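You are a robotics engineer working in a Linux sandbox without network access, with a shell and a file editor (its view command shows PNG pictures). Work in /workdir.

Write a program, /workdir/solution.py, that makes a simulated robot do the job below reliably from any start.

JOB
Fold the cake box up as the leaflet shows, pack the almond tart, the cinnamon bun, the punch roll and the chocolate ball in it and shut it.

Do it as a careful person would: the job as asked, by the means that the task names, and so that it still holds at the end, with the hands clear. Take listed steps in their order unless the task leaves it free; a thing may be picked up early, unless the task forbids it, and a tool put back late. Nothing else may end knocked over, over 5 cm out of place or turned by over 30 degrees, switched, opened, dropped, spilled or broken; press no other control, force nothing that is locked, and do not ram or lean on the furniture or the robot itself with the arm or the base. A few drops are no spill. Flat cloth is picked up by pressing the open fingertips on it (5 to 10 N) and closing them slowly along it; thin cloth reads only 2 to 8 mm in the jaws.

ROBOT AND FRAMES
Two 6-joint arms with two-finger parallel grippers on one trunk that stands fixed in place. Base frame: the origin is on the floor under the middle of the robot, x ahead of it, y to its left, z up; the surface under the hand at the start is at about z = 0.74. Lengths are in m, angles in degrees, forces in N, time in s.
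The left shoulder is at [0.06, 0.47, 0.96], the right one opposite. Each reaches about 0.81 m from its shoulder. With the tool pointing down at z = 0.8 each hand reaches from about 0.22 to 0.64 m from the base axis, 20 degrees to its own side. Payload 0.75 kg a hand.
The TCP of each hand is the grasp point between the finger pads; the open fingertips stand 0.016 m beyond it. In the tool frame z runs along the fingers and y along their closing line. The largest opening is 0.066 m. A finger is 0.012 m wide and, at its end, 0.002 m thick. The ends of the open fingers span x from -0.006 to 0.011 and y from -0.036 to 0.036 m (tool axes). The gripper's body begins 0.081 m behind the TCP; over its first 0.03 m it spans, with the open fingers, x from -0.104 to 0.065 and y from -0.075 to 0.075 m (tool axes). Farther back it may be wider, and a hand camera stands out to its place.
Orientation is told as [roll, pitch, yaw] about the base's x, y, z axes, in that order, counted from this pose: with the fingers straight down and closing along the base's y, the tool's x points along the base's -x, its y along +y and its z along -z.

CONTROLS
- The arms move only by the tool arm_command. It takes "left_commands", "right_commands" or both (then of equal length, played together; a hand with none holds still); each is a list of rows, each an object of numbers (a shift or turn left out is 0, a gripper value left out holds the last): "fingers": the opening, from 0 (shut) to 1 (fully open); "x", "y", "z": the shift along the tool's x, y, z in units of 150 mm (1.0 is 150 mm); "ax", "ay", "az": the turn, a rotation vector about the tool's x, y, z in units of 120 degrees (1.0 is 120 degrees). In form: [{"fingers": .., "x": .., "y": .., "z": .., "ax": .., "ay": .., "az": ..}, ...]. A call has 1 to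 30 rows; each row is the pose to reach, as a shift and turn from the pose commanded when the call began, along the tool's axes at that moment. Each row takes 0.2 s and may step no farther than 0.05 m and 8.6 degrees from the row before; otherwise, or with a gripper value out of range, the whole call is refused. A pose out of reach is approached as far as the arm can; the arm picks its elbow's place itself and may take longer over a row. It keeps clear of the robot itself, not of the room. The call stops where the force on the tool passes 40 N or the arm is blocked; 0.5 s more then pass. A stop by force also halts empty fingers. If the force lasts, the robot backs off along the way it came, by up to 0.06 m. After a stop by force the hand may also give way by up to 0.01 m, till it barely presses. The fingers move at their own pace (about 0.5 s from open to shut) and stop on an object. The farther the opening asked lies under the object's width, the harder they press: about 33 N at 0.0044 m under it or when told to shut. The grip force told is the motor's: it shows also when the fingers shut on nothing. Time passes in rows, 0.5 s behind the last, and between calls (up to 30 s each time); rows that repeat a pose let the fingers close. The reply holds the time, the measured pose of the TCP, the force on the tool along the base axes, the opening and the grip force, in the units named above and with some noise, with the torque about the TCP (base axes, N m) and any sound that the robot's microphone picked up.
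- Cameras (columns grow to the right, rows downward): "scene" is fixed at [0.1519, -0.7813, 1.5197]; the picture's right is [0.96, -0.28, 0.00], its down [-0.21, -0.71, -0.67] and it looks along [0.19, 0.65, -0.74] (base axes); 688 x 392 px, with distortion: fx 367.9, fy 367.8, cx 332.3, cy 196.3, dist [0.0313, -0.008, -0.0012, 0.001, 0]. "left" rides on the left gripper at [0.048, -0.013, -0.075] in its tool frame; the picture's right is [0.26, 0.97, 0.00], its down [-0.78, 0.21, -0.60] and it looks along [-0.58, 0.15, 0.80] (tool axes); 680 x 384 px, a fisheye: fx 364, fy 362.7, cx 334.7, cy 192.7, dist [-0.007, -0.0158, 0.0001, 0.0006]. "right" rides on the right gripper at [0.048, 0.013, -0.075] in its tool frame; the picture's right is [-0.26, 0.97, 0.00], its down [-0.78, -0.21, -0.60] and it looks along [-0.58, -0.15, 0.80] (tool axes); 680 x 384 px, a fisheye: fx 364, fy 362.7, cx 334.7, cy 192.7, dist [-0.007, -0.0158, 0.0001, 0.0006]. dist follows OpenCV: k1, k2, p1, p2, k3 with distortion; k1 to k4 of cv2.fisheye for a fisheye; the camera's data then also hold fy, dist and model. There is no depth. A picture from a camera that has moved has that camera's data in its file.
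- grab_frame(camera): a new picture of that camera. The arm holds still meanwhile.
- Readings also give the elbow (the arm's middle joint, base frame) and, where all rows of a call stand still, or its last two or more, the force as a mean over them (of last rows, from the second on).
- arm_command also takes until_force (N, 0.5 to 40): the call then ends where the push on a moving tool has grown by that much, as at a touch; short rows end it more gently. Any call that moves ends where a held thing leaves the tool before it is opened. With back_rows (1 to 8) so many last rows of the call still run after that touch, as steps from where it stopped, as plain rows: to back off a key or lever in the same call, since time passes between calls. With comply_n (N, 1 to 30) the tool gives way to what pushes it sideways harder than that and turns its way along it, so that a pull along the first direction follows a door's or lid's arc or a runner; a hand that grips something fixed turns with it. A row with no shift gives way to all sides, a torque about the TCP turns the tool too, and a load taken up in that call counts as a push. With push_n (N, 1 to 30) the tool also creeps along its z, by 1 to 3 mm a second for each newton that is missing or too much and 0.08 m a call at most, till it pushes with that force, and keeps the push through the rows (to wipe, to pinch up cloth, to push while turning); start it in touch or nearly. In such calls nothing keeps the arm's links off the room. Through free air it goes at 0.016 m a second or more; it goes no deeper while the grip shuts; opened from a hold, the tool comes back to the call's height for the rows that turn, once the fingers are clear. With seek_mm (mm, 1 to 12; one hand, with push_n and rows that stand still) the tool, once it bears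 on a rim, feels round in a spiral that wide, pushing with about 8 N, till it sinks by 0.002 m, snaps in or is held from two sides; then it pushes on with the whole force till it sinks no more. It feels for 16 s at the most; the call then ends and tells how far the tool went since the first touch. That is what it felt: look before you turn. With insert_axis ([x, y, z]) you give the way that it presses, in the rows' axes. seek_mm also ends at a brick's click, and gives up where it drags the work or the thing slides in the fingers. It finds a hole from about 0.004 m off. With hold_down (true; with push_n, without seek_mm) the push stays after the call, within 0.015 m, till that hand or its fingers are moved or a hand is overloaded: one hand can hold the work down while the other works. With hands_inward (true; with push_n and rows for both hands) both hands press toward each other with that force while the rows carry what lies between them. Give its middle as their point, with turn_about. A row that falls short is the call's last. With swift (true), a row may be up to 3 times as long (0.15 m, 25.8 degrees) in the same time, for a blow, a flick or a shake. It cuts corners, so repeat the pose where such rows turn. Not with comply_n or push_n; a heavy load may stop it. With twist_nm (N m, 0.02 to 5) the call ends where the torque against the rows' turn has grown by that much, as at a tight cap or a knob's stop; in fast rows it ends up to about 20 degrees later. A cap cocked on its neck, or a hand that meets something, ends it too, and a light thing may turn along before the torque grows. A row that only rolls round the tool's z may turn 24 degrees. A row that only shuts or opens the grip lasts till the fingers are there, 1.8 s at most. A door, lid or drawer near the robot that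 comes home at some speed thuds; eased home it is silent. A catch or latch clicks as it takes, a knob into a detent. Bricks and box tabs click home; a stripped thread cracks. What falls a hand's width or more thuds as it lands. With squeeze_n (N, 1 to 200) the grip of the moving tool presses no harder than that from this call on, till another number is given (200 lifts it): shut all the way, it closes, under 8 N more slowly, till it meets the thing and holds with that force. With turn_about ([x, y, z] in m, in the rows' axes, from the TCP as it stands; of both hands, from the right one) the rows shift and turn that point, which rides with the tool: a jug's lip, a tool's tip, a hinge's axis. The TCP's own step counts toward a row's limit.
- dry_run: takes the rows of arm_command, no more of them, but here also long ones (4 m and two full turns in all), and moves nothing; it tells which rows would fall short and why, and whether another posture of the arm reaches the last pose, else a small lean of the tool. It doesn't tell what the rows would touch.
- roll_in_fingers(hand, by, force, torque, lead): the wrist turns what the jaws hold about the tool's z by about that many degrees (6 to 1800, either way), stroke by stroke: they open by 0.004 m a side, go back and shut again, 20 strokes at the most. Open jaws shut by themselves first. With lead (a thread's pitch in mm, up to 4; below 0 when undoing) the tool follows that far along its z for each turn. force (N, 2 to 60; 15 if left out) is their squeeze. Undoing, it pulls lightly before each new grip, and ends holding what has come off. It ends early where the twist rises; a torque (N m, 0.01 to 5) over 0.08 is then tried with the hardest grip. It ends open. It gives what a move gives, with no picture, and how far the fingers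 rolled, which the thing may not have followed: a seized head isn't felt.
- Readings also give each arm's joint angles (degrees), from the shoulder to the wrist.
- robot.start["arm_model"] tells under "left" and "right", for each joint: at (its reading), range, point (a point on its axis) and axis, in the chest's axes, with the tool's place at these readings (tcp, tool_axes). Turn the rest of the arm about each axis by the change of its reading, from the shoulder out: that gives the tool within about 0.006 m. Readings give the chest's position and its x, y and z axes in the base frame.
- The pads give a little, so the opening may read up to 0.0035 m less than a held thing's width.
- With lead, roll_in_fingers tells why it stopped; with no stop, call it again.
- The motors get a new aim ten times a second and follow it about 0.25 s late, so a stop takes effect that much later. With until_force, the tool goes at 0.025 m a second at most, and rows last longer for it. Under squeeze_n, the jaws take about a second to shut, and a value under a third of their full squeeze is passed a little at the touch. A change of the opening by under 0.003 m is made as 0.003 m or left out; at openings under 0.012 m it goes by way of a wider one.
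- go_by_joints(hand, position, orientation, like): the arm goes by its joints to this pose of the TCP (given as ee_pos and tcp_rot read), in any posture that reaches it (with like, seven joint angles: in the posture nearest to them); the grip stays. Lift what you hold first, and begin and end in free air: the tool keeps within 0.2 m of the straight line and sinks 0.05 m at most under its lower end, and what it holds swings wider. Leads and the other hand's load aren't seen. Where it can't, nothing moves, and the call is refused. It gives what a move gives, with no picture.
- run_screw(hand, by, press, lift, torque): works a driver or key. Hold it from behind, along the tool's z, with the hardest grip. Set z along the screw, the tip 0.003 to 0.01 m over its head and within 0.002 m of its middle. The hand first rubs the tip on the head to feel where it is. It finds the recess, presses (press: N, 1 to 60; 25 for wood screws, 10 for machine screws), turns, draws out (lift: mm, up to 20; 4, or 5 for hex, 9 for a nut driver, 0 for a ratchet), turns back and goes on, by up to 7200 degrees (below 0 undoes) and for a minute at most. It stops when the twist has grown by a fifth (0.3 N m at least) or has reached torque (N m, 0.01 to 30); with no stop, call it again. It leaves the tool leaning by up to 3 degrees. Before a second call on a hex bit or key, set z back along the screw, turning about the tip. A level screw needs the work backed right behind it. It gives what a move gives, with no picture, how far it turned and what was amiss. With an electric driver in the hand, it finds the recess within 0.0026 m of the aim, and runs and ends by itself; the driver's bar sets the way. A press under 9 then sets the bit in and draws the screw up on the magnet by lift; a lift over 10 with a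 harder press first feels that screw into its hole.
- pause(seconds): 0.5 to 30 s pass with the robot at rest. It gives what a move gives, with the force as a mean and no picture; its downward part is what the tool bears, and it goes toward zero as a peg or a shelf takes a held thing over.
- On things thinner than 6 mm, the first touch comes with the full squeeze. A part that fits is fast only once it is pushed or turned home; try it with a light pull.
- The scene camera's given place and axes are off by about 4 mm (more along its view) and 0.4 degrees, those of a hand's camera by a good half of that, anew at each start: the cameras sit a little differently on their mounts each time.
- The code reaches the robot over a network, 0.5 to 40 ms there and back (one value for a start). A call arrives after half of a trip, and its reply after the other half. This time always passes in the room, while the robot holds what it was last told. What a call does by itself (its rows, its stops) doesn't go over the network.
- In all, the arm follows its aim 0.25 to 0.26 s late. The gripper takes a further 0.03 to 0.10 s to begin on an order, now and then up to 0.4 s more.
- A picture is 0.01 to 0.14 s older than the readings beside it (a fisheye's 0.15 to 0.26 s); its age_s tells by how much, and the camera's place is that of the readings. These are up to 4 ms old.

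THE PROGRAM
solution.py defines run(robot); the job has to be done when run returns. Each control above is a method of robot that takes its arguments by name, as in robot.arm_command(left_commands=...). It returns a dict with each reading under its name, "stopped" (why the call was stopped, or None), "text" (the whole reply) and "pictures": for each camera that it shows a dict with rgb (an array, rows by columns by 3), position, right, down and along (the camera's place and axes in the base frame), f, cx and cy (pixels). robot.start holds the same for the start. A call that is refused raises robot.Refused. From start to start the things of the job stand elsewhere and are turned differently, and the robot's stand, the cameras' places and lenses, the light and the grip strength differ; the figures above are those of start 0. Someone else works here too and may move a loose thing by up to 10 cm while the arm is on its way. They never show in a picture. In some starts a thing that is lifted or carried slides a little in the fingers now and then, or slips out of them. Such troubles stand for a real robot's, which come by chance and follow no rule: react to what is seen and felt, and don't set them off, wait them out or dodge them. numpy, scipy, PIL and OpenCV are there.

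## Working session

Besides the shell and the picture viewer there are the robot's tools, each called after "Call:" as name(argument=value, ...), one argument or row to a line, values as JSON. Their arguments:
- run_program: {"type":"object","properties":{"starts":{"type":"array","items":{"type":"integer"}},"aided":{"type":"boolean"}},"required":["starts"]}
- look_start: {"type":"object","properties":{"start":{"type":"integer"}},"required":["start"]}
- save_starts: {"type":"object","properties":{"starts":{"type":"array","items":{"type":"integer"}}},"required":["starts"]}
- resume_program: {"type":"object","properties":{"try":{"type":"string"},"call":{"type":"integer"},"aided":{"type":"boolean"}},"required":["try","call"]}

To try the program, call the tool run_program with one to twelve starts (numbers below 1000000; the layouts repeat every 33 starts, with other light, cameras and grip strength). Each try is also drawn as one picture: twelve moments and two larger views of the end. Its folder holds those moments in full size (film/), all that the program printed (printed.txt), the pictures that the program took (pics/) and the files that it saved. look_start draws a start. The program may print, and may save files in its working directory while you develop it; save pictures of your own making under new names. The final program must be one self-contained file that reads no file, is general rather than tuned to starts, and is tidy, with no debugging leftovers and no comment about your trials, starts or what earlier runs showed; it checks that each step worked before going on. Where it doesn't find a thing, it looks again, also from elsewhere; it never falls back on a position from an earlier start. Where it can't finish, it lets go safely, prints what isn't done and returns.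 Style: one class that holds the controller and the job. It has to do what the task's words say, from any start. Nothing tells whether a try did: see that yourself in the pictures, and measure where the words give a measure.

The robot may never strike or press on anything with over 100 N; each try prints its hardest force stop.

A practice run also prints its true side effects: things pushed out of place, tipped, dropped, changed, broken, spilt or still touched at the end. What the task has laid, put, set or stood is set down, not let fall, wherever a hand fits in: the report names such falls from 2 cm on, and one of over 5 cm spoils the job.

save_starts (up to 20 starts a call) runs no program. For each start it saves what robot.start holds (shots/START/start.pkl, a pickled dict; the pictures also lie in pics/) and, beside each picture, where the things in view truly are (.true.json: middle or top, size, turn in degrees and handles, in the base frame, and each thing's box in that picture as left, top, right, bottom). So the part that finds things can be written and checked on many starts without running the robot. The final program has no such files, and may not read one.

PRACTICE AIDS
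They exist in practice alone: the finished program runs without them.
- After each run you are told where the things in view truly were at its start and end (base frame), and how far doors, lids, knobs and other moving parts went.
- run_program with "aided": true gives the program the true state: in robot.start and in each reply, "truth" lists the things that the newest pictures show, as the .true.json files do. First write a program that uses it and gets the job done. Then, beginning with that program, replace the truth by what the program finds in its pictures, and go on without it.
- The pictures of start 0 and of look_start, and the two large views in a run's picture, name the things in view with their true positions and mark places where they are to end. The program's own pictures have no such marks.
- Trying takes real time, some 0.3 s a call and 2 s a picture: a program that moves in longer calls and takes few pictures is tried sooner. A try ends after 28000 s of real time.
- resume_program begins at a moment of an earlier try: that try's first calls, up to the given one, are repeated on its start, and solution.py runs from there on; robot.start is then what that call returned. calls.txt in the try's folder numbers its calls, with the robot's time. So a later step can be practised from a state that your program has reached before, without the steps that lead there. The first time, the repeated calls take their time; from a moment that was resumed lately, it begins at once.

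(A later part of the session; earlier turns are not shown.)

```bash
cd /workdir && sed -n 1,400p job.py
```

```text
from core import *

# For each flap that is lifted off the table: the creases it turns by, its width, and where along it to work.
FLAPS = {'side+': (['side+'], 52.1, 0), 'side-': (['side-'], 52.1, 0), 'inner': (['top', 'inner'], 53.0, 0),
         'wing+': (['wing+'], 44.0, -15), 'wing-': (['wing-'], 44.0, 15), 'flap': (['flap'], 45.4, 0)}
DEPTH = 15.0  # of a pinch over a panel's edge
# For each pastry: length, width, height and its place in the box.
PASTRIES = {'almond tart': (59, 44, 24, (33, -33)), 'cinnamon bun': (54, 53, 26, (-29, 29)),
            'punch roll': (68, 25, 25, (37, 37)), 'chocolate ball': (39, 38, 32, (-38, -38))}
SQUEEZE = 3.2
LOCKED = dict.fromkeys(('front', 'top', 'inner', 'ear+', 'ear-', 'side+', 'side-'), 89.5)
# How the back wall, the lid and its flap may stand while the box is being shut.
LID_DOWN = [(88, 92, 88), (87, 84, 92), (87, 64, 57), (87, 62, 38)]
LID_UP = [(70, 50, 45), (55, 55, 45), (45, 40, 45), (35, 15, 45), (20, 0, 45)]
# Where (x, y, yaw) the box is worked on, so that the arms reach each part of it well.
STATIONS = {'sides': (388, -200, 180), 'ears': (360, -200, 180), 'front': (340, -135, 180), 'lid': (390, -130, 180),
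            'far wing': (395, -55, 160), 'packing': (360, 10, 180)}
# Views of the blank that calibrate a hand: where along it to look, the tool's yaw and tilt, and its height.
CALIBRATION = {'right': ((60, 0, (0, 10), 200), (-60, -50, (15, 0), 130), (-60, 50, (-15, -10), 110),
                         (40, 100, (0, -20), 150), (120, -95, (0, 0), 120), (0, 0, (10, 25), 120)),
               'left': ((-100, -60, (0, 0), 200), (-140, 0, (-20, 0), 130), (-150, -130, (-10, -15), 120),
                        (-150, 50, (-25, 10), 140), (-160, -90, (0, 15), 110), (-130, -20, (-35, -10), 120))}


def family(name):
    """A panel and all that hang on it."""
    return [name] + [m for n in NAMES if PANELS[n][0] == name for m in family(n)]


def settled(angle):
    """Where a crease springs back to from a fold by this angle."""
    return max(0.0, 0.57 * (angle - 11))


def front_states(*states):
    """The creases' angles for each pair of the front wall's angle and the inner wall's fold."""
    return [{'front': front, 'top': fold / 2, 'inner': fold / 2} for front, fold in states]


def arc(start, end, step):
    return np.linspace(start, end, int(abs(end - start) / step) + 2)[1:]


class Job(Core):
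    # ---- the box's frame

    def at(self, point):
        R, t = panel_frames(self.x)['floor']
        return t - EZ + R @ np.array(point, float)

    def along(self, direction):
        return turn(EZ, self.x[BOX + 2]) @ np.array(direction, float)

    def angle(self, *creases):
        return sum(self.x[CREASE[name]] for name in creases)

    def grip(self, hand):
        return self.reading[hand + '_gripper_force']

    # ---- looking at the box

    def locate(self, shot, shift=5.0, yaw=2.0, guesses=({},), doubt=4.0):
        """Finds the box in a picture, starting from each guess of some creases' angles."""
        find_edges = self.box_edges(shot)
        self.loosen(shift, yaw)
        x, P, fits = self.x, self.P, []
        for guess in guesses:
            self.x, self.P = x.copy(), P.copy()
            for name, angle in guess.items():
                self.expect(name, angle, doubt)
            prior = self.P.copy()
            free = [BOX, BOX + 1, BOX + 2] + [CREASE[name] for name in guess]
            if len(guesses) > 1:
                self.fit(shot, find_edges, 5, free)
            fits.append((self.merit, self.x, prior))
        self.scores = [float(f[0]) for f in fits]  # DEV
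        _, best, self.P = max(fits, key=lambda fit: fit[0])
        self.x = np.r_[x[:BOX], best[BOX:SHOT], x[SHOT:]]
        share = self.fit(shot, find_edges)
        self.seen(shot, share, guesses[0])  # DEV
        if share < 0.7:
            self.x, self.P = x, P
        return share >= 0.7

    def overlook(self, hand, target, R, height):
        """Takes the hand to where its camera has a place in view, leaning it as far as is needed to reach there."""
        shoulder = SHOULDER[hand]
        for lean in range(0, 50, 3):
            axes = turn(unit(np.cross(target - shoulder, EZ)), lean) @ R
            p = np.r_[target[:2], TABLE] + axes @ [0.3, 0, -1] * height / -axes[2, 2]
            p[0] = max(p[0], 240)
            if np.linalg.norm(p - HAND * axes[:, 2] - shoulder) < 580:
                with suppress(Stopped):
                    if abs(self.joints_for(hand, p, axes)[5]) < 170:
                        self.hover(hand, p, axes, height)
                        return True
                break
        return False

    def vantages(self, hand, target, R, height=170):
        """Takes the hand to one place after another from which its camera sees the target."""
        for higher, spin in ((0, 0), (0, 90), (0, -90), (50, 40), (50, -40), (0, 180), (30, 135), (30, -135)):
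            if self.overlook(hand, target, turn(EZ, spin) @ R, height + higher):
                yield

    def seek(self, shot, reach, spin, guesses=({},), doubt=4.0):
        """Finds the box in a picture even if it lies far from where it is thought to be."""
        x = self.x.copy()
        spots = [self.spot_box(shot, reach, x[BOX + 2] + np.arange(-spin, spin + 1, 3), guess) for guess in guesses]
        self.x[BOX:BOX + 3], share = max(spots, key=lambda spot: spot[1])
        self.log('seek', share, self.x[BOX:BOX + 3])  # DEV
        if share > 0.15 and self.locate(shot, 10, 3, guesses, doubt):
            return True
        self.x = x
        return False

    def inspect(self, target, R, shift=5.0, yaw=2.0, guesses=({},), doubt=4.0, hand='right', height=170):
        """Finds the box in a picture of a place on it, or failing that from elsewhere; returns the picture."""
        for k, _ in enumerate(self.vantages(hand, target, R, height)):
            shot = self.photo(hand)
            if self.locate(shot, shift * (1 + k), yaw * (1 + k), guesses, doubt) or k and self.seek(shot, 130, 42, guesses, doubt):
                return shot
        raise Trouble('the box is not found')

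    def find_blank(self):
        """Finds the flat blank with the scene camera, or failing that with the right hand's."""
        self.x[BOX:BOX + 3] = 420, -80, 180
        for attempt, camera in enumerate(('scene', 'scene', 'right', 'right', 'right')):
            if attempt == 1:
                self.park('left')
                self.park('right')
            if camera == 'right':
                self.overlook(camera, np.array([400, 200 * attempt - 800, TABLE]), DOWN, 300)
            if self.seek(self.photo(camera), 360, 180):
                return
        raise Trouble('the blank is not found')

    def calibrate(self, hand):
        """Learns where a hand and its camera truly are from pictures of its fingers and the blank."""
        shots = []
        for spot, yaw, tilt, height in CALIBRATION[hand] * 2:
            if len(shots) < 5 and self.overlook(hand, self.at([0, spot, 0]), turn([*tilt, 0]) @ turn(EZ, yaw) @ DOWN, height):
                shot = self.photo(hand)
                if len(shots) < 2:
                    self.fit_fingers(shot)
                if self.locate(shot, 0, 0) or self.seek(shot, 130, 42):
                    shots.append(shot)
        if len(shots) < 4:
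            raise Trouble(f'the {hand} camera does not see the blank')

    # ---- simple moves

    def leaned(self, hand, p, R):
        """The pose, with the tool leaning toward the shoulder as far as is needed to reach it."""
        shoulder = SHOULDER[hand]
        for lean in range(0, 50, 3):
            axes = turn(unit(np.cross(p - shoulder, EZ)), lean) @ R
            if np.linalg.norm(p - HAND * axes[:, 2] - shoulder) < 588:
                return p, axes
        raise Trouble('a place is out of reach')

    def hover(self, hand, p, R, height=110.0, opening=66):
        """Rises clear of the box and goes over a place."""
        p0, R0 = self.tool(hand, self.goal[hand])
        if p0[2] < TABLE + 105 or self.gap[hand] != opening:
            above = self.leaned(hand, np.r_[p0[:2], max(p0[2], TABLE + 110)], R0)
            self.move(hand, [(*above, None), (*above, opening)], speed=40)
        q = self.joints_for(hand, *self.leaned(hand, np.r_[p[:2], TABLE + height], R))
        if abs(q - self.goal[hand]).max() > 0.5:
            self.jump(hand, q)

    def park(self, hand):
        """Takes a hand out of the other one's way."""
        q = solve(hand, np.array([300, -400 * SIDE[hand], 1000.0]), DOWN)
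        p0, R0 = self.tool(hand, self.goal[hand])
        if p0[2] < TABLE + 150:
            self.move(hand, [(*self.leaned(hand, np.r_[p0[:2], TABLE + 160], R0), None)])
        if abs(q - self.goal[hand]).max() > 0.5:
            self.jump(hand, q)

    def upright(self, hand, p, across):
        """Axes of a tool that points down and closes along a direction, with the wrist turned least."""
        choices = [np.c_[np.cross(s * across, -EZ), s * across, -EZ] for s in (1, -1)]
        joints = [self.joints_for(hand, p, R) for R in choices]
        if joints[0] is None:
            raise Trouble('a place is out of reach')
        return choices[int(abs(joints[1][5]) < abs(joints[0][5]))]

    def stands_at(self, station):
        off = STATIONS[station] - self.x[BOX:BOX + 3]
        return np.linalg.norm(off[:2]) < 10 and abs(wrap(off[2])) < 4

    def drag(self, place):
        """Slides the flat blank to (x, y) with the right hand's open fingertips pressed on its floor."""
        hand = 'right'
        self.survey()
        for _ in range(5):
            way = np.r_[place - self.x[BOX:BOX + 2], 0]
            if np.linalg.norm(way) < 14:
                return
            R = self.upright(hand, self.at([0, 0, 30]), self.along(EY))
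            p = self.at([0, 0, 3.4]) - R @ TIP
            self.hover(hand, p, R)
            with suppress(Stopped):
                self.move(hand, [(p + 22 * EZ, R, 66), (p + 5 * EZ, R, 66)])
                self.move(hand, [(p, R, 66)], speed=3, press=16, wait=1)
                start = self.tool(hand)[0]
                self.move(hand, [(p + way + 4 * unit(way), R, 66)], speed=10, press=16, wait=1)
                self.x[BOX:BOX + 2] += (self.tool(hand)[0] - start)[:2]
                self.note('dragged')  # DEV
            p, R = self.tool(hand)
            self.move(hand, [(p + 6 * EZ, R, 66)], speed=4)
            self.survey(shift=8, yaw=3)
        raise Trouble('the blank does not slide to its place')

    # ---- folding flaps that lie flat

    def crease(self, name):
        """The point on the table under a flap's crease where it is worked, and the way out over the flap."""
        creases, _, offset = FLAPS[name]
        parent, _, axis, _ = PANELS[creases[0]]
        R, t = panel_frames(self.x)[parent]
        point = np.mean([PANELS[c][1] for c in creases], 0) + offset * np.array(axis)
        return np.r_[(t + R @ [*point, 0])[:2], TABLE], unit(np.cross(EZ, R @ [*axis, 0]))

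    def straddle(self, hand, origin, out, outer=False, pitch=0.0):
        """Poses with the fingers closing along `out`: the inner (or outer) fingertip at (u, z), rolled inward."""
        R0 = turn(out, pitch) @ self.upright(hand, origin + 60 * EZ, out)
        side = np.sign(R0[:, 1] @ out) * (1 if outer else -1)

        def pose(u, z, roll, span, opening=None):
            rolled = turn(np.cross(out, EZ), roll) @ R0
            tip = origin + u * out + z * EZ
            return tip - rolled @ (TIP + [0, side * span / 2, 0]), rolled, span if opening is None else opening
        return pose

    def stance(self, name):
        """Poses with one fingertip `inset` behind a flap's crease and the other beyond the flap."""
        pose = self.straddle('right', *self.crease(name))
        return lambda inset, z, *rest: pose(-inset, z + 3.4, *rest)

    def softness(self, hand):
        """How far a newton lifts the tool."""
        q = self.goal[hand]
        return chain(hand, q + servo_error(hand, q, 1)[0] - servo_error(hand, q)[0])[0][2] - chain(hand, q)[0][2]

    def bear_down(self, hand, pose, force):
        """Comes down onto a pose and presses there until the arm reads this force."""
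        self.move(hand, [pose], speed=3, press=0.8 * force, wait=1)
        for _ in range(3):
            missing = force - self.reading[hand + '_contact_force'][2]
            if abs(missing) < 2.5:
                break
            self.move(hand, [pose], press=min(self.press[hand] + 1.2 * missing, 55), steady=True, wait=1)

    def push(self, hand, pose, force, tolerance=1.5):
        """Goes to a pose against a springy load of about this force, pressing more or less until it is there."""
        self.move(hand, [pose], speed=6, spin=4, jaws=4, press=force, wait=1)
        for _ in range(3):
            high = self.tool(hand)[0][2] - pose[0][2]
            if abs(high) < tolerance or self.press[hand] > force + 12:
                return
            self.move(hand, [pose], press=self.press[hand] + np.clip(high / self.softness(hand), -5, 5), steady=True, wait=1)

    def set_tips(self, pose, inset, span, force, drop):
        """Sets the inner fingertip on the card and the outer one `drop` lower; returns the roll for that."""
        asked = 0.7 * drop
        roll = -np.degrees(asked / span)
        self.move('right', [pose(inset, 25, roll, span), pose(inset, 4, roll, span)])
        self.trim('right')
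        self.bear_down('right', pose(inset, 0, roll, span), force)
        for _ in range(3):
            tilt = self.tool('right')[1][2, 1] * np.sign(pose(inset, 0, -10, span)[1][2, 1])
            missing = drop - tilt * self.opening('right')
            if missing < 0.25 or asked > drop + 0.6:
                break
            asked += missing + 0.1
            roll = -np.degrees(asked / span)
            self.pressed(pose(inset, 0, roll, span), force, wait=1)
        return roll

    def pressed(self, pose, force=None, **options):
        """Moves the right hand on while it presses, easing or adding to the press toward a force."""
        missing = 0 if force is None else np.clip(force - self.reading['right_contact_force'][2], -14, 3)
        self.move('right', [pose], press=self.press['right'] + missing, steady=True, **options)

    def take_off(self, hand, opening):
        """Eases the press, opens the fingers about the lower one and draws them away along their length."""
        for _ in range(3):
            p, R = self.tool(hand)
            eased = [(p, R, None)] if self.press[hand] > 5 else []
            p = p + 3 * EZ + R[:, 1] * np.clip(R[2, 1] / 0.4, -1, 1) * max(opening - self.opening(hand), 0) / 2
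            with suppress(Stopped):
                away = self.leaned(hand, p + 25 * EZ - 50 * R[:, 2], R)
                return self.move(hand, [*eased, (p, R, opening), (p, R, opening), (*away, opening)])
        raise Trouble('a hand is stuck')

    def straighten(self, hand):
        """Opens the fingers and turns the hand upright, both about the lower fingertip, and then lifts it."""
        for _ in range(3):
            p, R = self.tool(hand)
            low = -np.clip(R[2, 1] / 0.15, -1, 1)
            tip = p + R @ (TIP + [0, low * self.opening(hand) / 2, 0]) + 4 * EZ
            upright = turn(0.8 * np.degrees(np.cross(R[:, 2], -EZ))) @ R
            poses = [(tip + rise * EZ - axes @ (TIP + [0, low * 33, 0]), axes, 66)
                     for rise, axes in ((0, R), (0, R), (3, upright), (60, upright))]
            with suppress(Stopped):
                return self.move(hand, poses[:3] + [(*self.leaned(hand, *poses[3][:2]), 66)])
        raise Trouble('a hand is stuck')

    def follow_tips(self, name):
        """Takes the crease to lie just beyond the inner fingertip, which drags the blank a little."""
        p, R = self.tool('right')
        crease, out = self.crease(name)
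        tip = min((p + R @ (TIP + [0, s * self.opening('right') / 2, 0]) - crease) @ out for s in (1, -1))
        self.x[BOX:BOX + 2] += np.clip(tip + 6, -8, 8) * out[:2]

    def roll_up(self, pose, inset, squeeze):
        """Rolls the hand about its inner fingertip and back, so that the outer one lifts the edge that it bears on.

        The hand draws inward as it rolls, which makes the table's friction help to hold the card.
        """
        shut = self.opening('right') - 12
        for roll in (14, 26, 36, 45):
            self.pressed(pose(inset + roll / 6, 0, roll, self.opening('right') - 1, shut), 23, spin=4, squeeze_n=squeeze)
            self.note('rolled', name=self.doing)  # DEV
        self.pressed(pose(inset + 7, 0, 44, self.opening('right') + 5), 12, squeeze_n=200)
        self.pressed(pose(inset + 6, 0, 40, 66), jaws=7)
        self.pressed(pose(inset + 5, 0, 12, 66), 10)

    def prise(self, name, attempt):
        """Lifts a flat flap: its edge is squeezed toward a fingertip behind the crease, and the hand rolls."""
        width, inset = FLAPS[name][1], 7.5
        self.hover('right', *self.stance(name)(inset, 0, 0, 55)[:2], 70)
        self.locate(self.photo('right'), 1, 0.3)
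        pose = self.stance(name)
        roll = self.set_tips(pose, inset, width + inset + 4, 26, (1.6, 2.0, 1.2)[attempt % 3])
        self.note('down', name=name)  # DEV
        span, squeeze = width + inset - 1.5, width + inset - 3.5
        for _ in range(3):
            self.pressed(pose(inset, 0, roll, span, squeeze), wait=1)
            self.note('squeeze', name=name)  # DEV
            if self.grip('right') > 6:
                break
            squeeze -= 3.1
        self.roll_up(pose, inset, 8)

    def lever(self, name):
        """Folds a flap whose edge stands off the table: closes on it as far as it gives way, then rolls."""
        creases, width, _ = FLAPS[name]
        pose, inset, angle = self.stance(name), 5 + 4 * len(creases), self.angle(*creases)
        self.hover('right', *pose(inset, 0, 0, 55)[:2])
        span = width * np.cos(np.radians(angle)) + inset
        self.set_tips(pose, inset, min(66, span + 6), 24, 0)
        self.note('down', name=name)  # DEV
        span += 1
        while span > 0.66 * width + inset and self.grip('right') < 5:
            span -= 3.2
            self.pressed(pose(inset, 0, 0, span + 0.5, span), wait=1)
            self.note('closed', name=name)  # DEV
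        if self.grip('right') >= 5:
            return self.roll_up(pose, inset, 5.5)
        self.pressed(pose(inset, 0, 0, inset + 3), jaws=3.5, wait=1)
        self.note('slid', name=name)  # DEV
        # The lid's flap is folded no farther than it has to be, since its spring holds the lid shut.
        for roll, force in ((14, 22), (27, 20), (3, 19)) if name == 'flap' else ((22, 22), (45, 19), (3, 19)):
            self.pressed(pose(inset, 0, roll, inset + 3 - roll / 15), force)
            self.note('rolled', name=name)  # DEV
        self.pressed(pose(inset, 0, 0, 45), jaws=10)

    def lift_flap(self, name):
        creases, width, _ = FLAPS[name]
        self.doing = name  # DEV
        angles, failed = [self.angle(*creases)], 0
        for attempt in range(10):
            guesses = [{crease: angle / len(creases) for crease in creases} for angle in angles]
            self.inspect(*self.stance(name)(7, 0, 0, 55)[:2], guesses=guesses, doubt=6 / len(creases))
            angle, angles = self.angle(*creases), range(0, 73, 12)
            if angle > min(52, 62 - 2 * attempt):
                return
            with suppress(Stopped):
                if angle < 9:
                    failed += 1
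                    self.prise(name, failed - 1)
                else:
                    self.lever(name)
            self.follow_tips(name)
            self.straighten('right')
        raise Trouble(f'the {name} does not come up')

    # ---- folding flaps that stand

    def held(self, hand, name, spot, toward, end, offset=0.0, signs=(1, -1)):
        """Poses of a hand that pinches a panel at a spot, with its fingers along `toward`.

        Their share runs from 0, the box as it is, to 1, with the entries of the state that `end` gives as (from, to).
        """
        x, z = self.x.copy(), np.r_[toward, 0.0]

        def grasp(sign):
```

```bash
cd /workdir && sed -n 400,760p job.py
```

```text
        def grasp(sign):
            def pose(share, back=0.0, opening=0.0, lift=0.0, lag=0.0):
                for i, (first, last) in end.items():
                    x[i] = first + share * (last - first)
                R, t = panel_frames(x)[name]
                # With lag the hand turns back about the outer fingertip, and opens to leave the edge room.
                axes = R @ turn([*PANELS[name][2], 0], -lag) @ np.c_[np.cross(sign * EZ, z), sign * EZ, z]
                gap = lag and 3 + 34 * np.sin(np.radians(lag))
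                tip = t + R @ (np.r_[spot, -1 if lag else offset] - back * z) + lift * EZ
                return tip - axes @ (TIP - [0, sign * gap / 2, 0]), axes, opening + gap
            return pose

        def twist(pose):
            joints = [self.joints_for(hand, *pose(share)[:2]) for share in np.linspace(0, 1, 8)]
            return np.inf if any(q is None for q in joints) else abs(np.unwrap([q[5] for q in joints], period=360)).max()
        best = min(map(grasp, signs), key=twist)
        if twist(best) > 172:
            raise Trouble('a place is out of reach')
        return best

    def pinch(self, hand, pose, gap):
        self.hover(hand, *pose(0, 60)[:2])
        self.move(hand, [pose(0, 40, gap), pose(0, 0, gap)])
        self.trim(hand, 1.5, 2)
        self.move(hand, [pose(0)], wait=2, squeeze_n=200)
        self.note('pinched', hand)  # DEV
        if not 0.35 < self.opening(hand) < 9:
            raise Stopped('the fingers have not got the card')

    def bend(self, name, spot, toward, start, most, gap, deepest=None, tilt=0.0):
        """Pinches a standing panel and turns it past upright, so that it springs back to about upright.

        Where the table stops the hand, the outer fingertip alone presses the panel on to `deepest`.
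        A tilt presses the box's far edge on the table, which keeps the box from turning along.
        Returns whether the fingers had the panel.
        """
        turned = self.held('right', name, spot, toward, {CREASE[name]: (start, most)})
        corner, tilted, press, done = self.at([*PANELS[name][1], 0]), turn(self.along(EX), tilt), 0 if tilt else 3, False

        def pose(angle, **options):
            p, R, opening = turned((angle - start) / (most - start), **options)
            return corner + tilted @ (p - corner) + 0.5 * abs(tilt) * EZ, tilted @ R, opening
        with suppress(Stopped):
            self.pinch('right', turned, gap)
            self.move('right', [pose(angle) for angle in [start, *arc(start, most, 6.2)]], spin=7, press=press)
            self.note('bent')  # DEV
            if deepest:
                lag = deepest - np.interp(deepest, (160, 170), (97, 90))
                slack = [pose(most + 4, lag=12), pose(most + 14, lag=35), pose(deepest - 7, lag=lag - 8)]
                self.move('right', slack[:1], press=12, jaws=3.1)
                self.note('slack')  # DEV
                self.move('right', slack[1:], speed=6, spin=5, press=12, jaws=3.1)
                self.note('lagged')  # DEV
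                self.push('right', pose(deepest, lag=lag), 12)
                self.note(f'flat {self.press["right"]:.0f}')  # DEV
                self.move('right', slack[::-1], speed=6, spin=5, press=10, jaws=3.1)
                self.move('right', [pose(most - 3)], press=press, wait=1)
                self.note('again')  # DEV
            rest = settled(deepest or most)
            self.move('right', [*map(pose, arc(most - 3, rest, 6.2)), turned((rest - start) / (most - start))], spin=7, press=press)
            done = True
        self.take_off('right', 24)
        return done

    def fold_wall(self, name, deepest=160, least=81):
        """Folds a side or a wing up from flat, so that it stands at the least angle or more."""
        _, point, axis, _ = PANELS[name]
        out = np.array([-axis[1], axis[0]])
        spot = point + FLAPS[name][2] * np.array(axis) + (FLAPS[name][1] - DEPTH) * out
        self.lift_flap(name)
        for attempt in range(4):
            self.bend(name, spot, -out, max(self.angle(name), 77), 135, 44, deepest + 2 * attempt)
            guesses = [{name: angle, **dict.fromkeys(family(name)[1:], ears)} for angle, ears in ((86, -25), (81, -8), (70, 0))]
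            self.inspect(*self.stance(name)(45, 0, 0, 0)[:2], guesses=guesses, doubt=8)
            if self.angle(name) > least - attempt:
                return
        raise Trouble(f'the {name} does not stay up')

    def fold_ear(self, name):
        """Turns an ear of a standing side inward."""
        sx, sy = np.sign(PANELS[name][1])
        angles, bent = (-35, -10), False
        for _ in range(5):
            p = self.at([75 * sx, 90 * sy, 0])
            R = self.upright('right', p + 100 * EZ, self.along([0.8 * sy, 0.6 * sx, 0]))
            self.inspect(p, R, 8, 4, [{name: angle} for angle in angles], 10)
            if bent and self.angle(name) > 66:
                return
            start = max(self.angle(name), -15)
            bent = self.bend(name, (119.5 * sx, 120 * sy), (-sx, 0), start, 162, 50, tilt=3 * sy)
            angles = (80, 60, 35) if bent else (80, 55, 25, -10, -35)
        raise Trouble(f'the {name} does not stay in')

    def carry(self, station, name='side-'):
        """Takes the box to a station: the right hand by a standing side, or the left by the locked front."""
        hand = 'left' if name == 'front' else 'right'
        for _ in range(4):
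            if self.stands_at(station):
                return
            origin, place = self.x[BOX:BOX + 3].copy(), np.array(STATIONS[station], float)
            place[2] = origin[2] + wrap(place[2] - origin[2])
            end = {BOX + i: (origin[i], place[i]) for i in range(3)}
            if name == 'front':
                self.park('right')
                pose = self.held(hand, name, (0, -124), (0, 1), end, offset=2.3)
            else:
                s, stands = np.sign(PANELS[name][1][0]), np.clip(self.angle(name), 82, 89)
                pose = self.held(hand, name, (119 * s, 0), (-s, 0), {**end, CREASE[name]: (stands, stands)})
            with suppress(Stopped):
                self.pinch(hand, pose, 30)
                self.move(hand, [pose(share, lift=3) for share in np.linspace(0, 1, 4)] + [pose(1)], speed=15, spin=4, wait=1)
                self.x[BOX:BOX + 3] = place
                self.note('carried', hand)  # DEV
            self.take_off(hand, 24)
            self.park('left')
            self.survey()
        raise Trouble('the box does not come to its place')

    def survey(self, middle=70, **options):
        p = self.at([0, middle, 0])
        self.inspect(p, self.upright('right', p + 100 * EZ, self.along(EY)), **options)

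    # ---- the front wall

    def hold_floor(self, hand, lean):
        """Presses the box's floor with one hand, which leans to its own side to leave room for the other."""
        s = SIDE[hand]
        R = turn(self.along(EX), -s * lean) @ np.c_[self.along(-s * EY), self.along(-s * EX), -EZ]
        p = self.at([0, 22 * s, 5]) - R @ TIP
        self.hover(hand, p, R, 130)
        self.move(hand, [(p + 20 * EZ, R, 66), (p + 5 * EZ, R, 66)])
        self.bear_down(hand, (p, R, 66), 20)

    def raise_front(self):
        """Lifts the front wall by the inner wall, which leaves both of them standing off the table."""
        guesses = ({},)
        for _ in range(5):
            p = self.at([0, -110, 0])
            self.inspect(p, self.upright('left', p + 100 * EZ, self.along(EY)), guesses=guesses, doubt=5, hand='left')
            front, fold = self.angle('front'), self.angle('top', 'inner')
            if front > 22:
                return
            end = {CREASE['front']: (front, 80), CREASE['top']: (fold / 2, 6), CREASE['inner']: (fold / 2, 6)}
            pose = self.held('left', 'inner', (0, -176), (0, 1), end)
            with suppress(Stopped):
                self.pinch('left', pose, 36)
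                self.move('left', [pose(share) for share in arc(0, 1, 0.1)], wait=1)
                self.note('raised', 'left')  # DEV
                self.move('left', [pose(share) for share in arc(1, 0.5, 0.1)])
            self.take_off('left', 30)
            guesses = front_states((36, 42), (20, 42), (2, 50))
        raise Trouble('the front wall does not come up')

    def roll_front(self):
        """One left fingertip rolls the inner wall over the ears and down, while the other backs the front wall."""
        origin, out, x = self.at([30, -87.1, 0]), self.along(-EY), self.x.copy()

        def pose(front, fold, depth, back=0.0, shut=False):
            x[[CREASE['front'], CREASE['top'], CREASE['inner']]] = front, fold / 2, fold / 2
            R, t = panel_frames(x)['inner']
            tip = t + R @ [0, -143.9 - depth, -1 - back] - origin
            lean = min(48, 180 - front - fold / 2)
            slope, wall = np.radians([lean, front])
            span = ((tip[2] - 1) * np.cos(wall) - tip @ out * np.sin(wall) + 2.5) / np.sin(wall + slope)
            span = max(span, 36) if front < 70 else span
            # Toward the end the hand leans aside, to leave room for the other.
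            straddle = self.straddle('left', origin, out, pitch=-np.interp(fold, (125, 178), (0, 20)))
            return straddle(tip @ out, tip[2], -lean, span, 0 if shut else span)
        start = self.angle('front'), self.angle('top', 'inner'), 21
        self.hover('left', *pose(*start, 25)[:2], 130)
        self.move('left', [pose(*start, 25)])
        for front, fold, depth in (start, (60, 60, 22), (80, 66, 23), (88, 76, 24), (89, 100, 26), (89, 125, 28), (89, 150, 28),
                                   (89, 165, 23), (90, 178, 17)):
            self.push('left', pose(max(front, start[0]), max(fold, start[1]), depth), 3 if 70 < fold < 160 else 0)
            self.note(f'sleeve {fold:.0f} press {self.press["left"]:.0f}', 'left')  # DEV
        # Tabs that catch on the floor are drawn up over it.
        for depth, force in ((16, 0), (14, -8), (12, -14)):
            self.move('left', [pose(90, 180, depth, shut=True)], wait=2, press=force, squeeze_n=18)
            self.note('shut', 'left')  # DEV
            if 3 < self.opening('left') < 7:
                return self.move('left', [pose(90, 180, depth + 1, shut=True)], wait=1, press=7, squeeze_n=6)
        raise Stopped('the inner wall is not down')

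    def lock_front(self, clicks):
        """Presses on the wall's top with the back of a right finger, until the count of clicks is reached."""
        pose = self.straddle('right', self.at([-45, -84, 0]), self.along(-EY))
        self.take_off('right', 66)
        self.hover('right', *pose(-60, 0, 66, 0)[:2], opening=0)
        self.move('right', [pose(15, 85, 66, 0), pose(15, 67, 66, 0)], speed=15)
        self.trim('right', 1.5, 1)
        with suppress(Stopped):
            for force in (14, 21, 27, 32):
                if self.clicks < clicks:
                    self.bear_down('right', pose(15, 58, 66, 0), force)
                    self.note(f'ridge {self.grip("left")}')  # DEV
        self.move('right', [pose(15, 62, 66, 0), pose(10, 80, 66, 0), pose(-80, 115, 66, 0)])

    def fold_front(self):
        """Stands the front wall up and locks the inner wall, while the right hand holds the box down."""
        for _ in range(5):
            clicks = self.clicks + 2
            with suppress(Stopped):
                self.hold_floor('right', 35)
                self.raise_front()
                self.roll_front()
                if self.clicks < clicks:
                    self.lock_front(clicks)
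            if self.clicks < clicks and not self.press['right']:
                self.hold_floor('right', 35)
            self.take_off('left', 66 if self.clicks < clicks else 30)
            self.note('off', 'left')  # DEV
            self.park('left')
            self.take_off('right', 66)
            self.survey(0, guesses=[LOCKED, *front_states((75, 150), (60, 120), (50, 100), (36, 60), (36, 42))], doubt=5)
            if self.angle('front') > 82 and self.angle('top', 'inner') > 165:
                for name, angle in LOCKED.items():
                    self.expect(name, angle, 0.5)
                return
        raise Trouble('the front wall does not lock')

    def sweep_heel(self, name):
        """One right fingertip sweeps a heel round, until the fingers press it against its side; it springs back square."""
        s = np.sign(PANELS[name][1][0])

        def pose(u, v, span, z=37):
            return self.straddle('right', self.at([83.5 * s, 81 + v, 0]), self.along(s * EX), pitch=-15 * s)(u, z, 0, span)
        way = [pose(-12, 27, 37), pose(-25, 15, 37), pose(-29, 0, 36), pose(-27, -14, 30), pose(-18, -25, 20)]
        self.hover('right', *pose(38, 29, 14)[:2], opening=14)
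        self.move('right', [pose(38, 29, 14, 60), pose(38, 29, 14)])
        self.move('right', [pose(10, 29, 37), *way], speed=7, jaws=5, wait=1, squeeze_n=12)
        self.note('swept')  # DEV
        self.move('right', [pose(-1, -28, 0)], speed=3, jaws=5, wait=3)
        self.note('crimped')  # DEV
        if 3 < self.opening('right') < 9:
            self.expect(name, 92, 2)
        self.move('right', way[:1:-1] + [pose(-29, 8, 36), pose(-29, 10, 36, 75)], speed=8, jaws=8, squeeze_n=200)
        self.note('freed')  # DEV

    def fold_heels(self):
        """Turns both heels in, while the left hand holds the box down."""
        heels = ['heel+', 'heel-']
        for _ in range(4):
            with suppress(Stopped):
                self.hold_floor('left', 35)
                for name in heels:
                    self.sweep_heel(name)
            self.take_off('right', 40)
            self.take_off('left', 66)
            self.park('left')
            self.survey()
            heels = [name for name in heels if self.angle(name) < 80]
            if not heels:
                return
        raise Trouble('the heels do not stay in')

    # ---- the lid

    def raise_lid(self):
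        """Lifts the lid by a wing until the back wall is upright, and lets it sink back to where it stays."""
        for _ in range(4):
            with suppress(Stopped):
                self.hold_floor('left', 28)
                self.note('held', 'left')  # DEV
                pose = self.held('right', 'wing-', (-109, 232), unit([1, -1]), {CREASE['back']: (self.angle('back'), 92)}, signs=(-1,))
                self.pinch('right', pose, 30)
                self.move('right', [pose(share) for share in arc(0, 1, 0.07)], wait=1)
                self.note('raised')  # DEV
                self.move('right', [pose(share) for share in arc(1, 0.5, 0.07)], wait=1)
                self.note('lowered')  # DEV
            self.take_off('right', 30)
            self.take_off('left', 66)
            self.park('left')
            self.survey(guesses=[{'back': back, 'lid': -1} for back in (20, 32, 10, 0)])
            if self.angle('back') > 10:
                return
        raise Trouble('the back wall does not come up')

    def lid_point(self, wall, lid, flap, name, y):
        """Where (Y, Z) in the box's frame the outer face of the lid or its flap lies at these angles."""
        x = np.zeros(SIZE)
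        x[[CREASE['back'], CREASE['lid'], CREASE['flap']]] = wall, lid, flap
        R, t = panel_frames(x)[name]
        return (t + R @ [0, y, -1])[1:] - [0, TABLE]

    def lower_lid(self):
        """One right fingertip gets under the lid's end, pushes the lid over and hands it to the left."""
        straddle = self.straddle('right', self.at([0, 0, 0]), self.along(EY), outer=True)

        def push(wall, lid, reach=21, lean=0, span=66):
            if wall + lid >= 90:
                return straddle(*self.lid_point(wall, lid, 0, 'lid', 307 - reach), -lean, span)
            lean = np.clip(0.7 * (70 - wall - lid), 0, 35)
            return straddle(*(self.lid_point(wall, lid, 0, 'lid', 307) - (reach + lean / 4) * turn(EZ, lean)[1::-1, 0]), -lean, span)
        wall, lid = self.angle('back'), self.angle('lid')
        p, R, _ = push(wall, lid)
        p = p + 12 * unit(self.along(EY) - R[:, 2] * (R[:, 2] @ self.along(EY)))
        self.hover('right', p - 90 * R[:, 2], R, p[2] - TABLE + 90)
        self.move('right', [(p, R, 66)])
        self.note('forked')  # DEV
        self.move('right', [push(angle, lid) for angle in arc(wall, 90, 6)], speed=15, wait=1)
        self.note('upright')  # DEV
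        # The other finger passes over the flap's edge before the hand slides back along the lid.
        self.move('right', [push(90, angle, 20, angle) for angle in arc(max(lid, 0), 45, 5)], speed=12, wait=1)
        self.note('45')  # DEV
        self.move('right', [push(90, 45 + 21 * share, 20 + 64 * share, 45, 66 - 50 * share ** 2)
                            for share in arc(0, 1, 0.1)], speed=10, jaws=8, wait=1)
        self.note('66')  # DEV
        self.expect('back', 90, 2)
        self.take_lid(66)
        p, R = self.tool('right')
        self.move('right', [(p + 15 * EZ, R, None)])

    def on_lid(self, lid, reach, lean, span):
        """The left hand's pose with one fingertip on the lid, `reach` from its end, and the other toward the flap."""
        straddle = self.straddle('left', self.at([0, 0, 0]), self.along(EY), outer=True)
        return straddle(*self.lid_point(87, lid, 0, 'lid', 307 - reach), lean, span)

    def take_lid(self, lid):
        """The left hand comes down on the lid's end, with one fingertip on each side of the flap's crease."""
        p, R, span = self.on_lid(lid - 6, 20, 12, 46)
        self.hover('left', p - 30 * self.along(EY), R, p[2] - TABLE + 40, span)
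        self.move('left', [self.on_lid(angle, 20, 12, span) for angle in (lid - 6, *arc(lid - 6, 72, 6))], speed=12, wait=1)
        self.note('taken', 'left')  # DEV

    def front_box(self):
        """One left fingertip stands before the box, so that it cannot slide away from the right hand."""
        pose = self.straddle('left', self.at([0, 0, 0]), self.along(-EY))
        self.hover('left', *pose(160, 0, -55, 16)[:2], opening=16)
        self.move('left', [pose(120, 38, -55, 16), pose(91, 38, -55, 16)], speed=15)
        self.note('fronted', 'left')  # DEV

    def back_box(self):
        """One right fingertip pushes the back wall upright, and the other keeps the lid from rising."""
        pose = self.straddle('right', self.at([0, 0, 0]), self.along(EY), outer=True)
        behind = 105 + 52 * np.cos(np.radians(self.angle('back')))
        if self.in_box(self.tool('right')[0])[1] > 150:
            self.hover('right', *pose(behind + 60, 0, -65, 64)[:2], 130)
        self.move('right', [pose(behind + 10, 70, -65, 64), pose(behind, 37, -65, 64)])
        self.move('right', [pose(89, 37, -65, 64), pose(89, 37, -41, 64)], speed=6, spin=4, wait=1)
        self.trim('right', 1.5, 2)
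        self.note('backed')  # DEV

    def tuck_flap(self, most):
        """The left fingers fold the flap under the lid by this much and put it in behind the front."""
        def pose(lid, fold, reach, touch):
            across = self.lid_point(87, lid, 0, 'lid', 307 - reach) - self.lid_point(87, lid, fold, 'flap', 307 + touch)
            return self.on_lid(lid, reach, np.degrees(np.arctan2(across[1], across[0])), np.linalg.norm(across))
        for share in arc(0, 1, 0.26):
            self.move('left', [pose(72, 53 + share * (most - 53), 20 + 24 * share, 32 - 5 * share)], speed=4, spin=4, jaws=3.1, wait=1)
            self.note('tucking', 'left')  # DEV
            if self.grip('left') > 10:
                raise Stopped('the flap does not fold')
        self.trim('left')
        self.note('tucked', 'left')  # DEV
        self.move('left', [pose(80, most - 2, 44, 26)], speed=3, wait=1)
        self.note('entered', 'left')  # DEV
        self.move('left', [self.on_lid(81, 36, 12, 66), self.on_lid(85, 34, 8, 66)], speed=4, spin=4, jaws=7, wait=1)
        self.note('freed', 'left')  # DEV

    def press_lid(self):
        """One left fingertip presses the lid home."""
```

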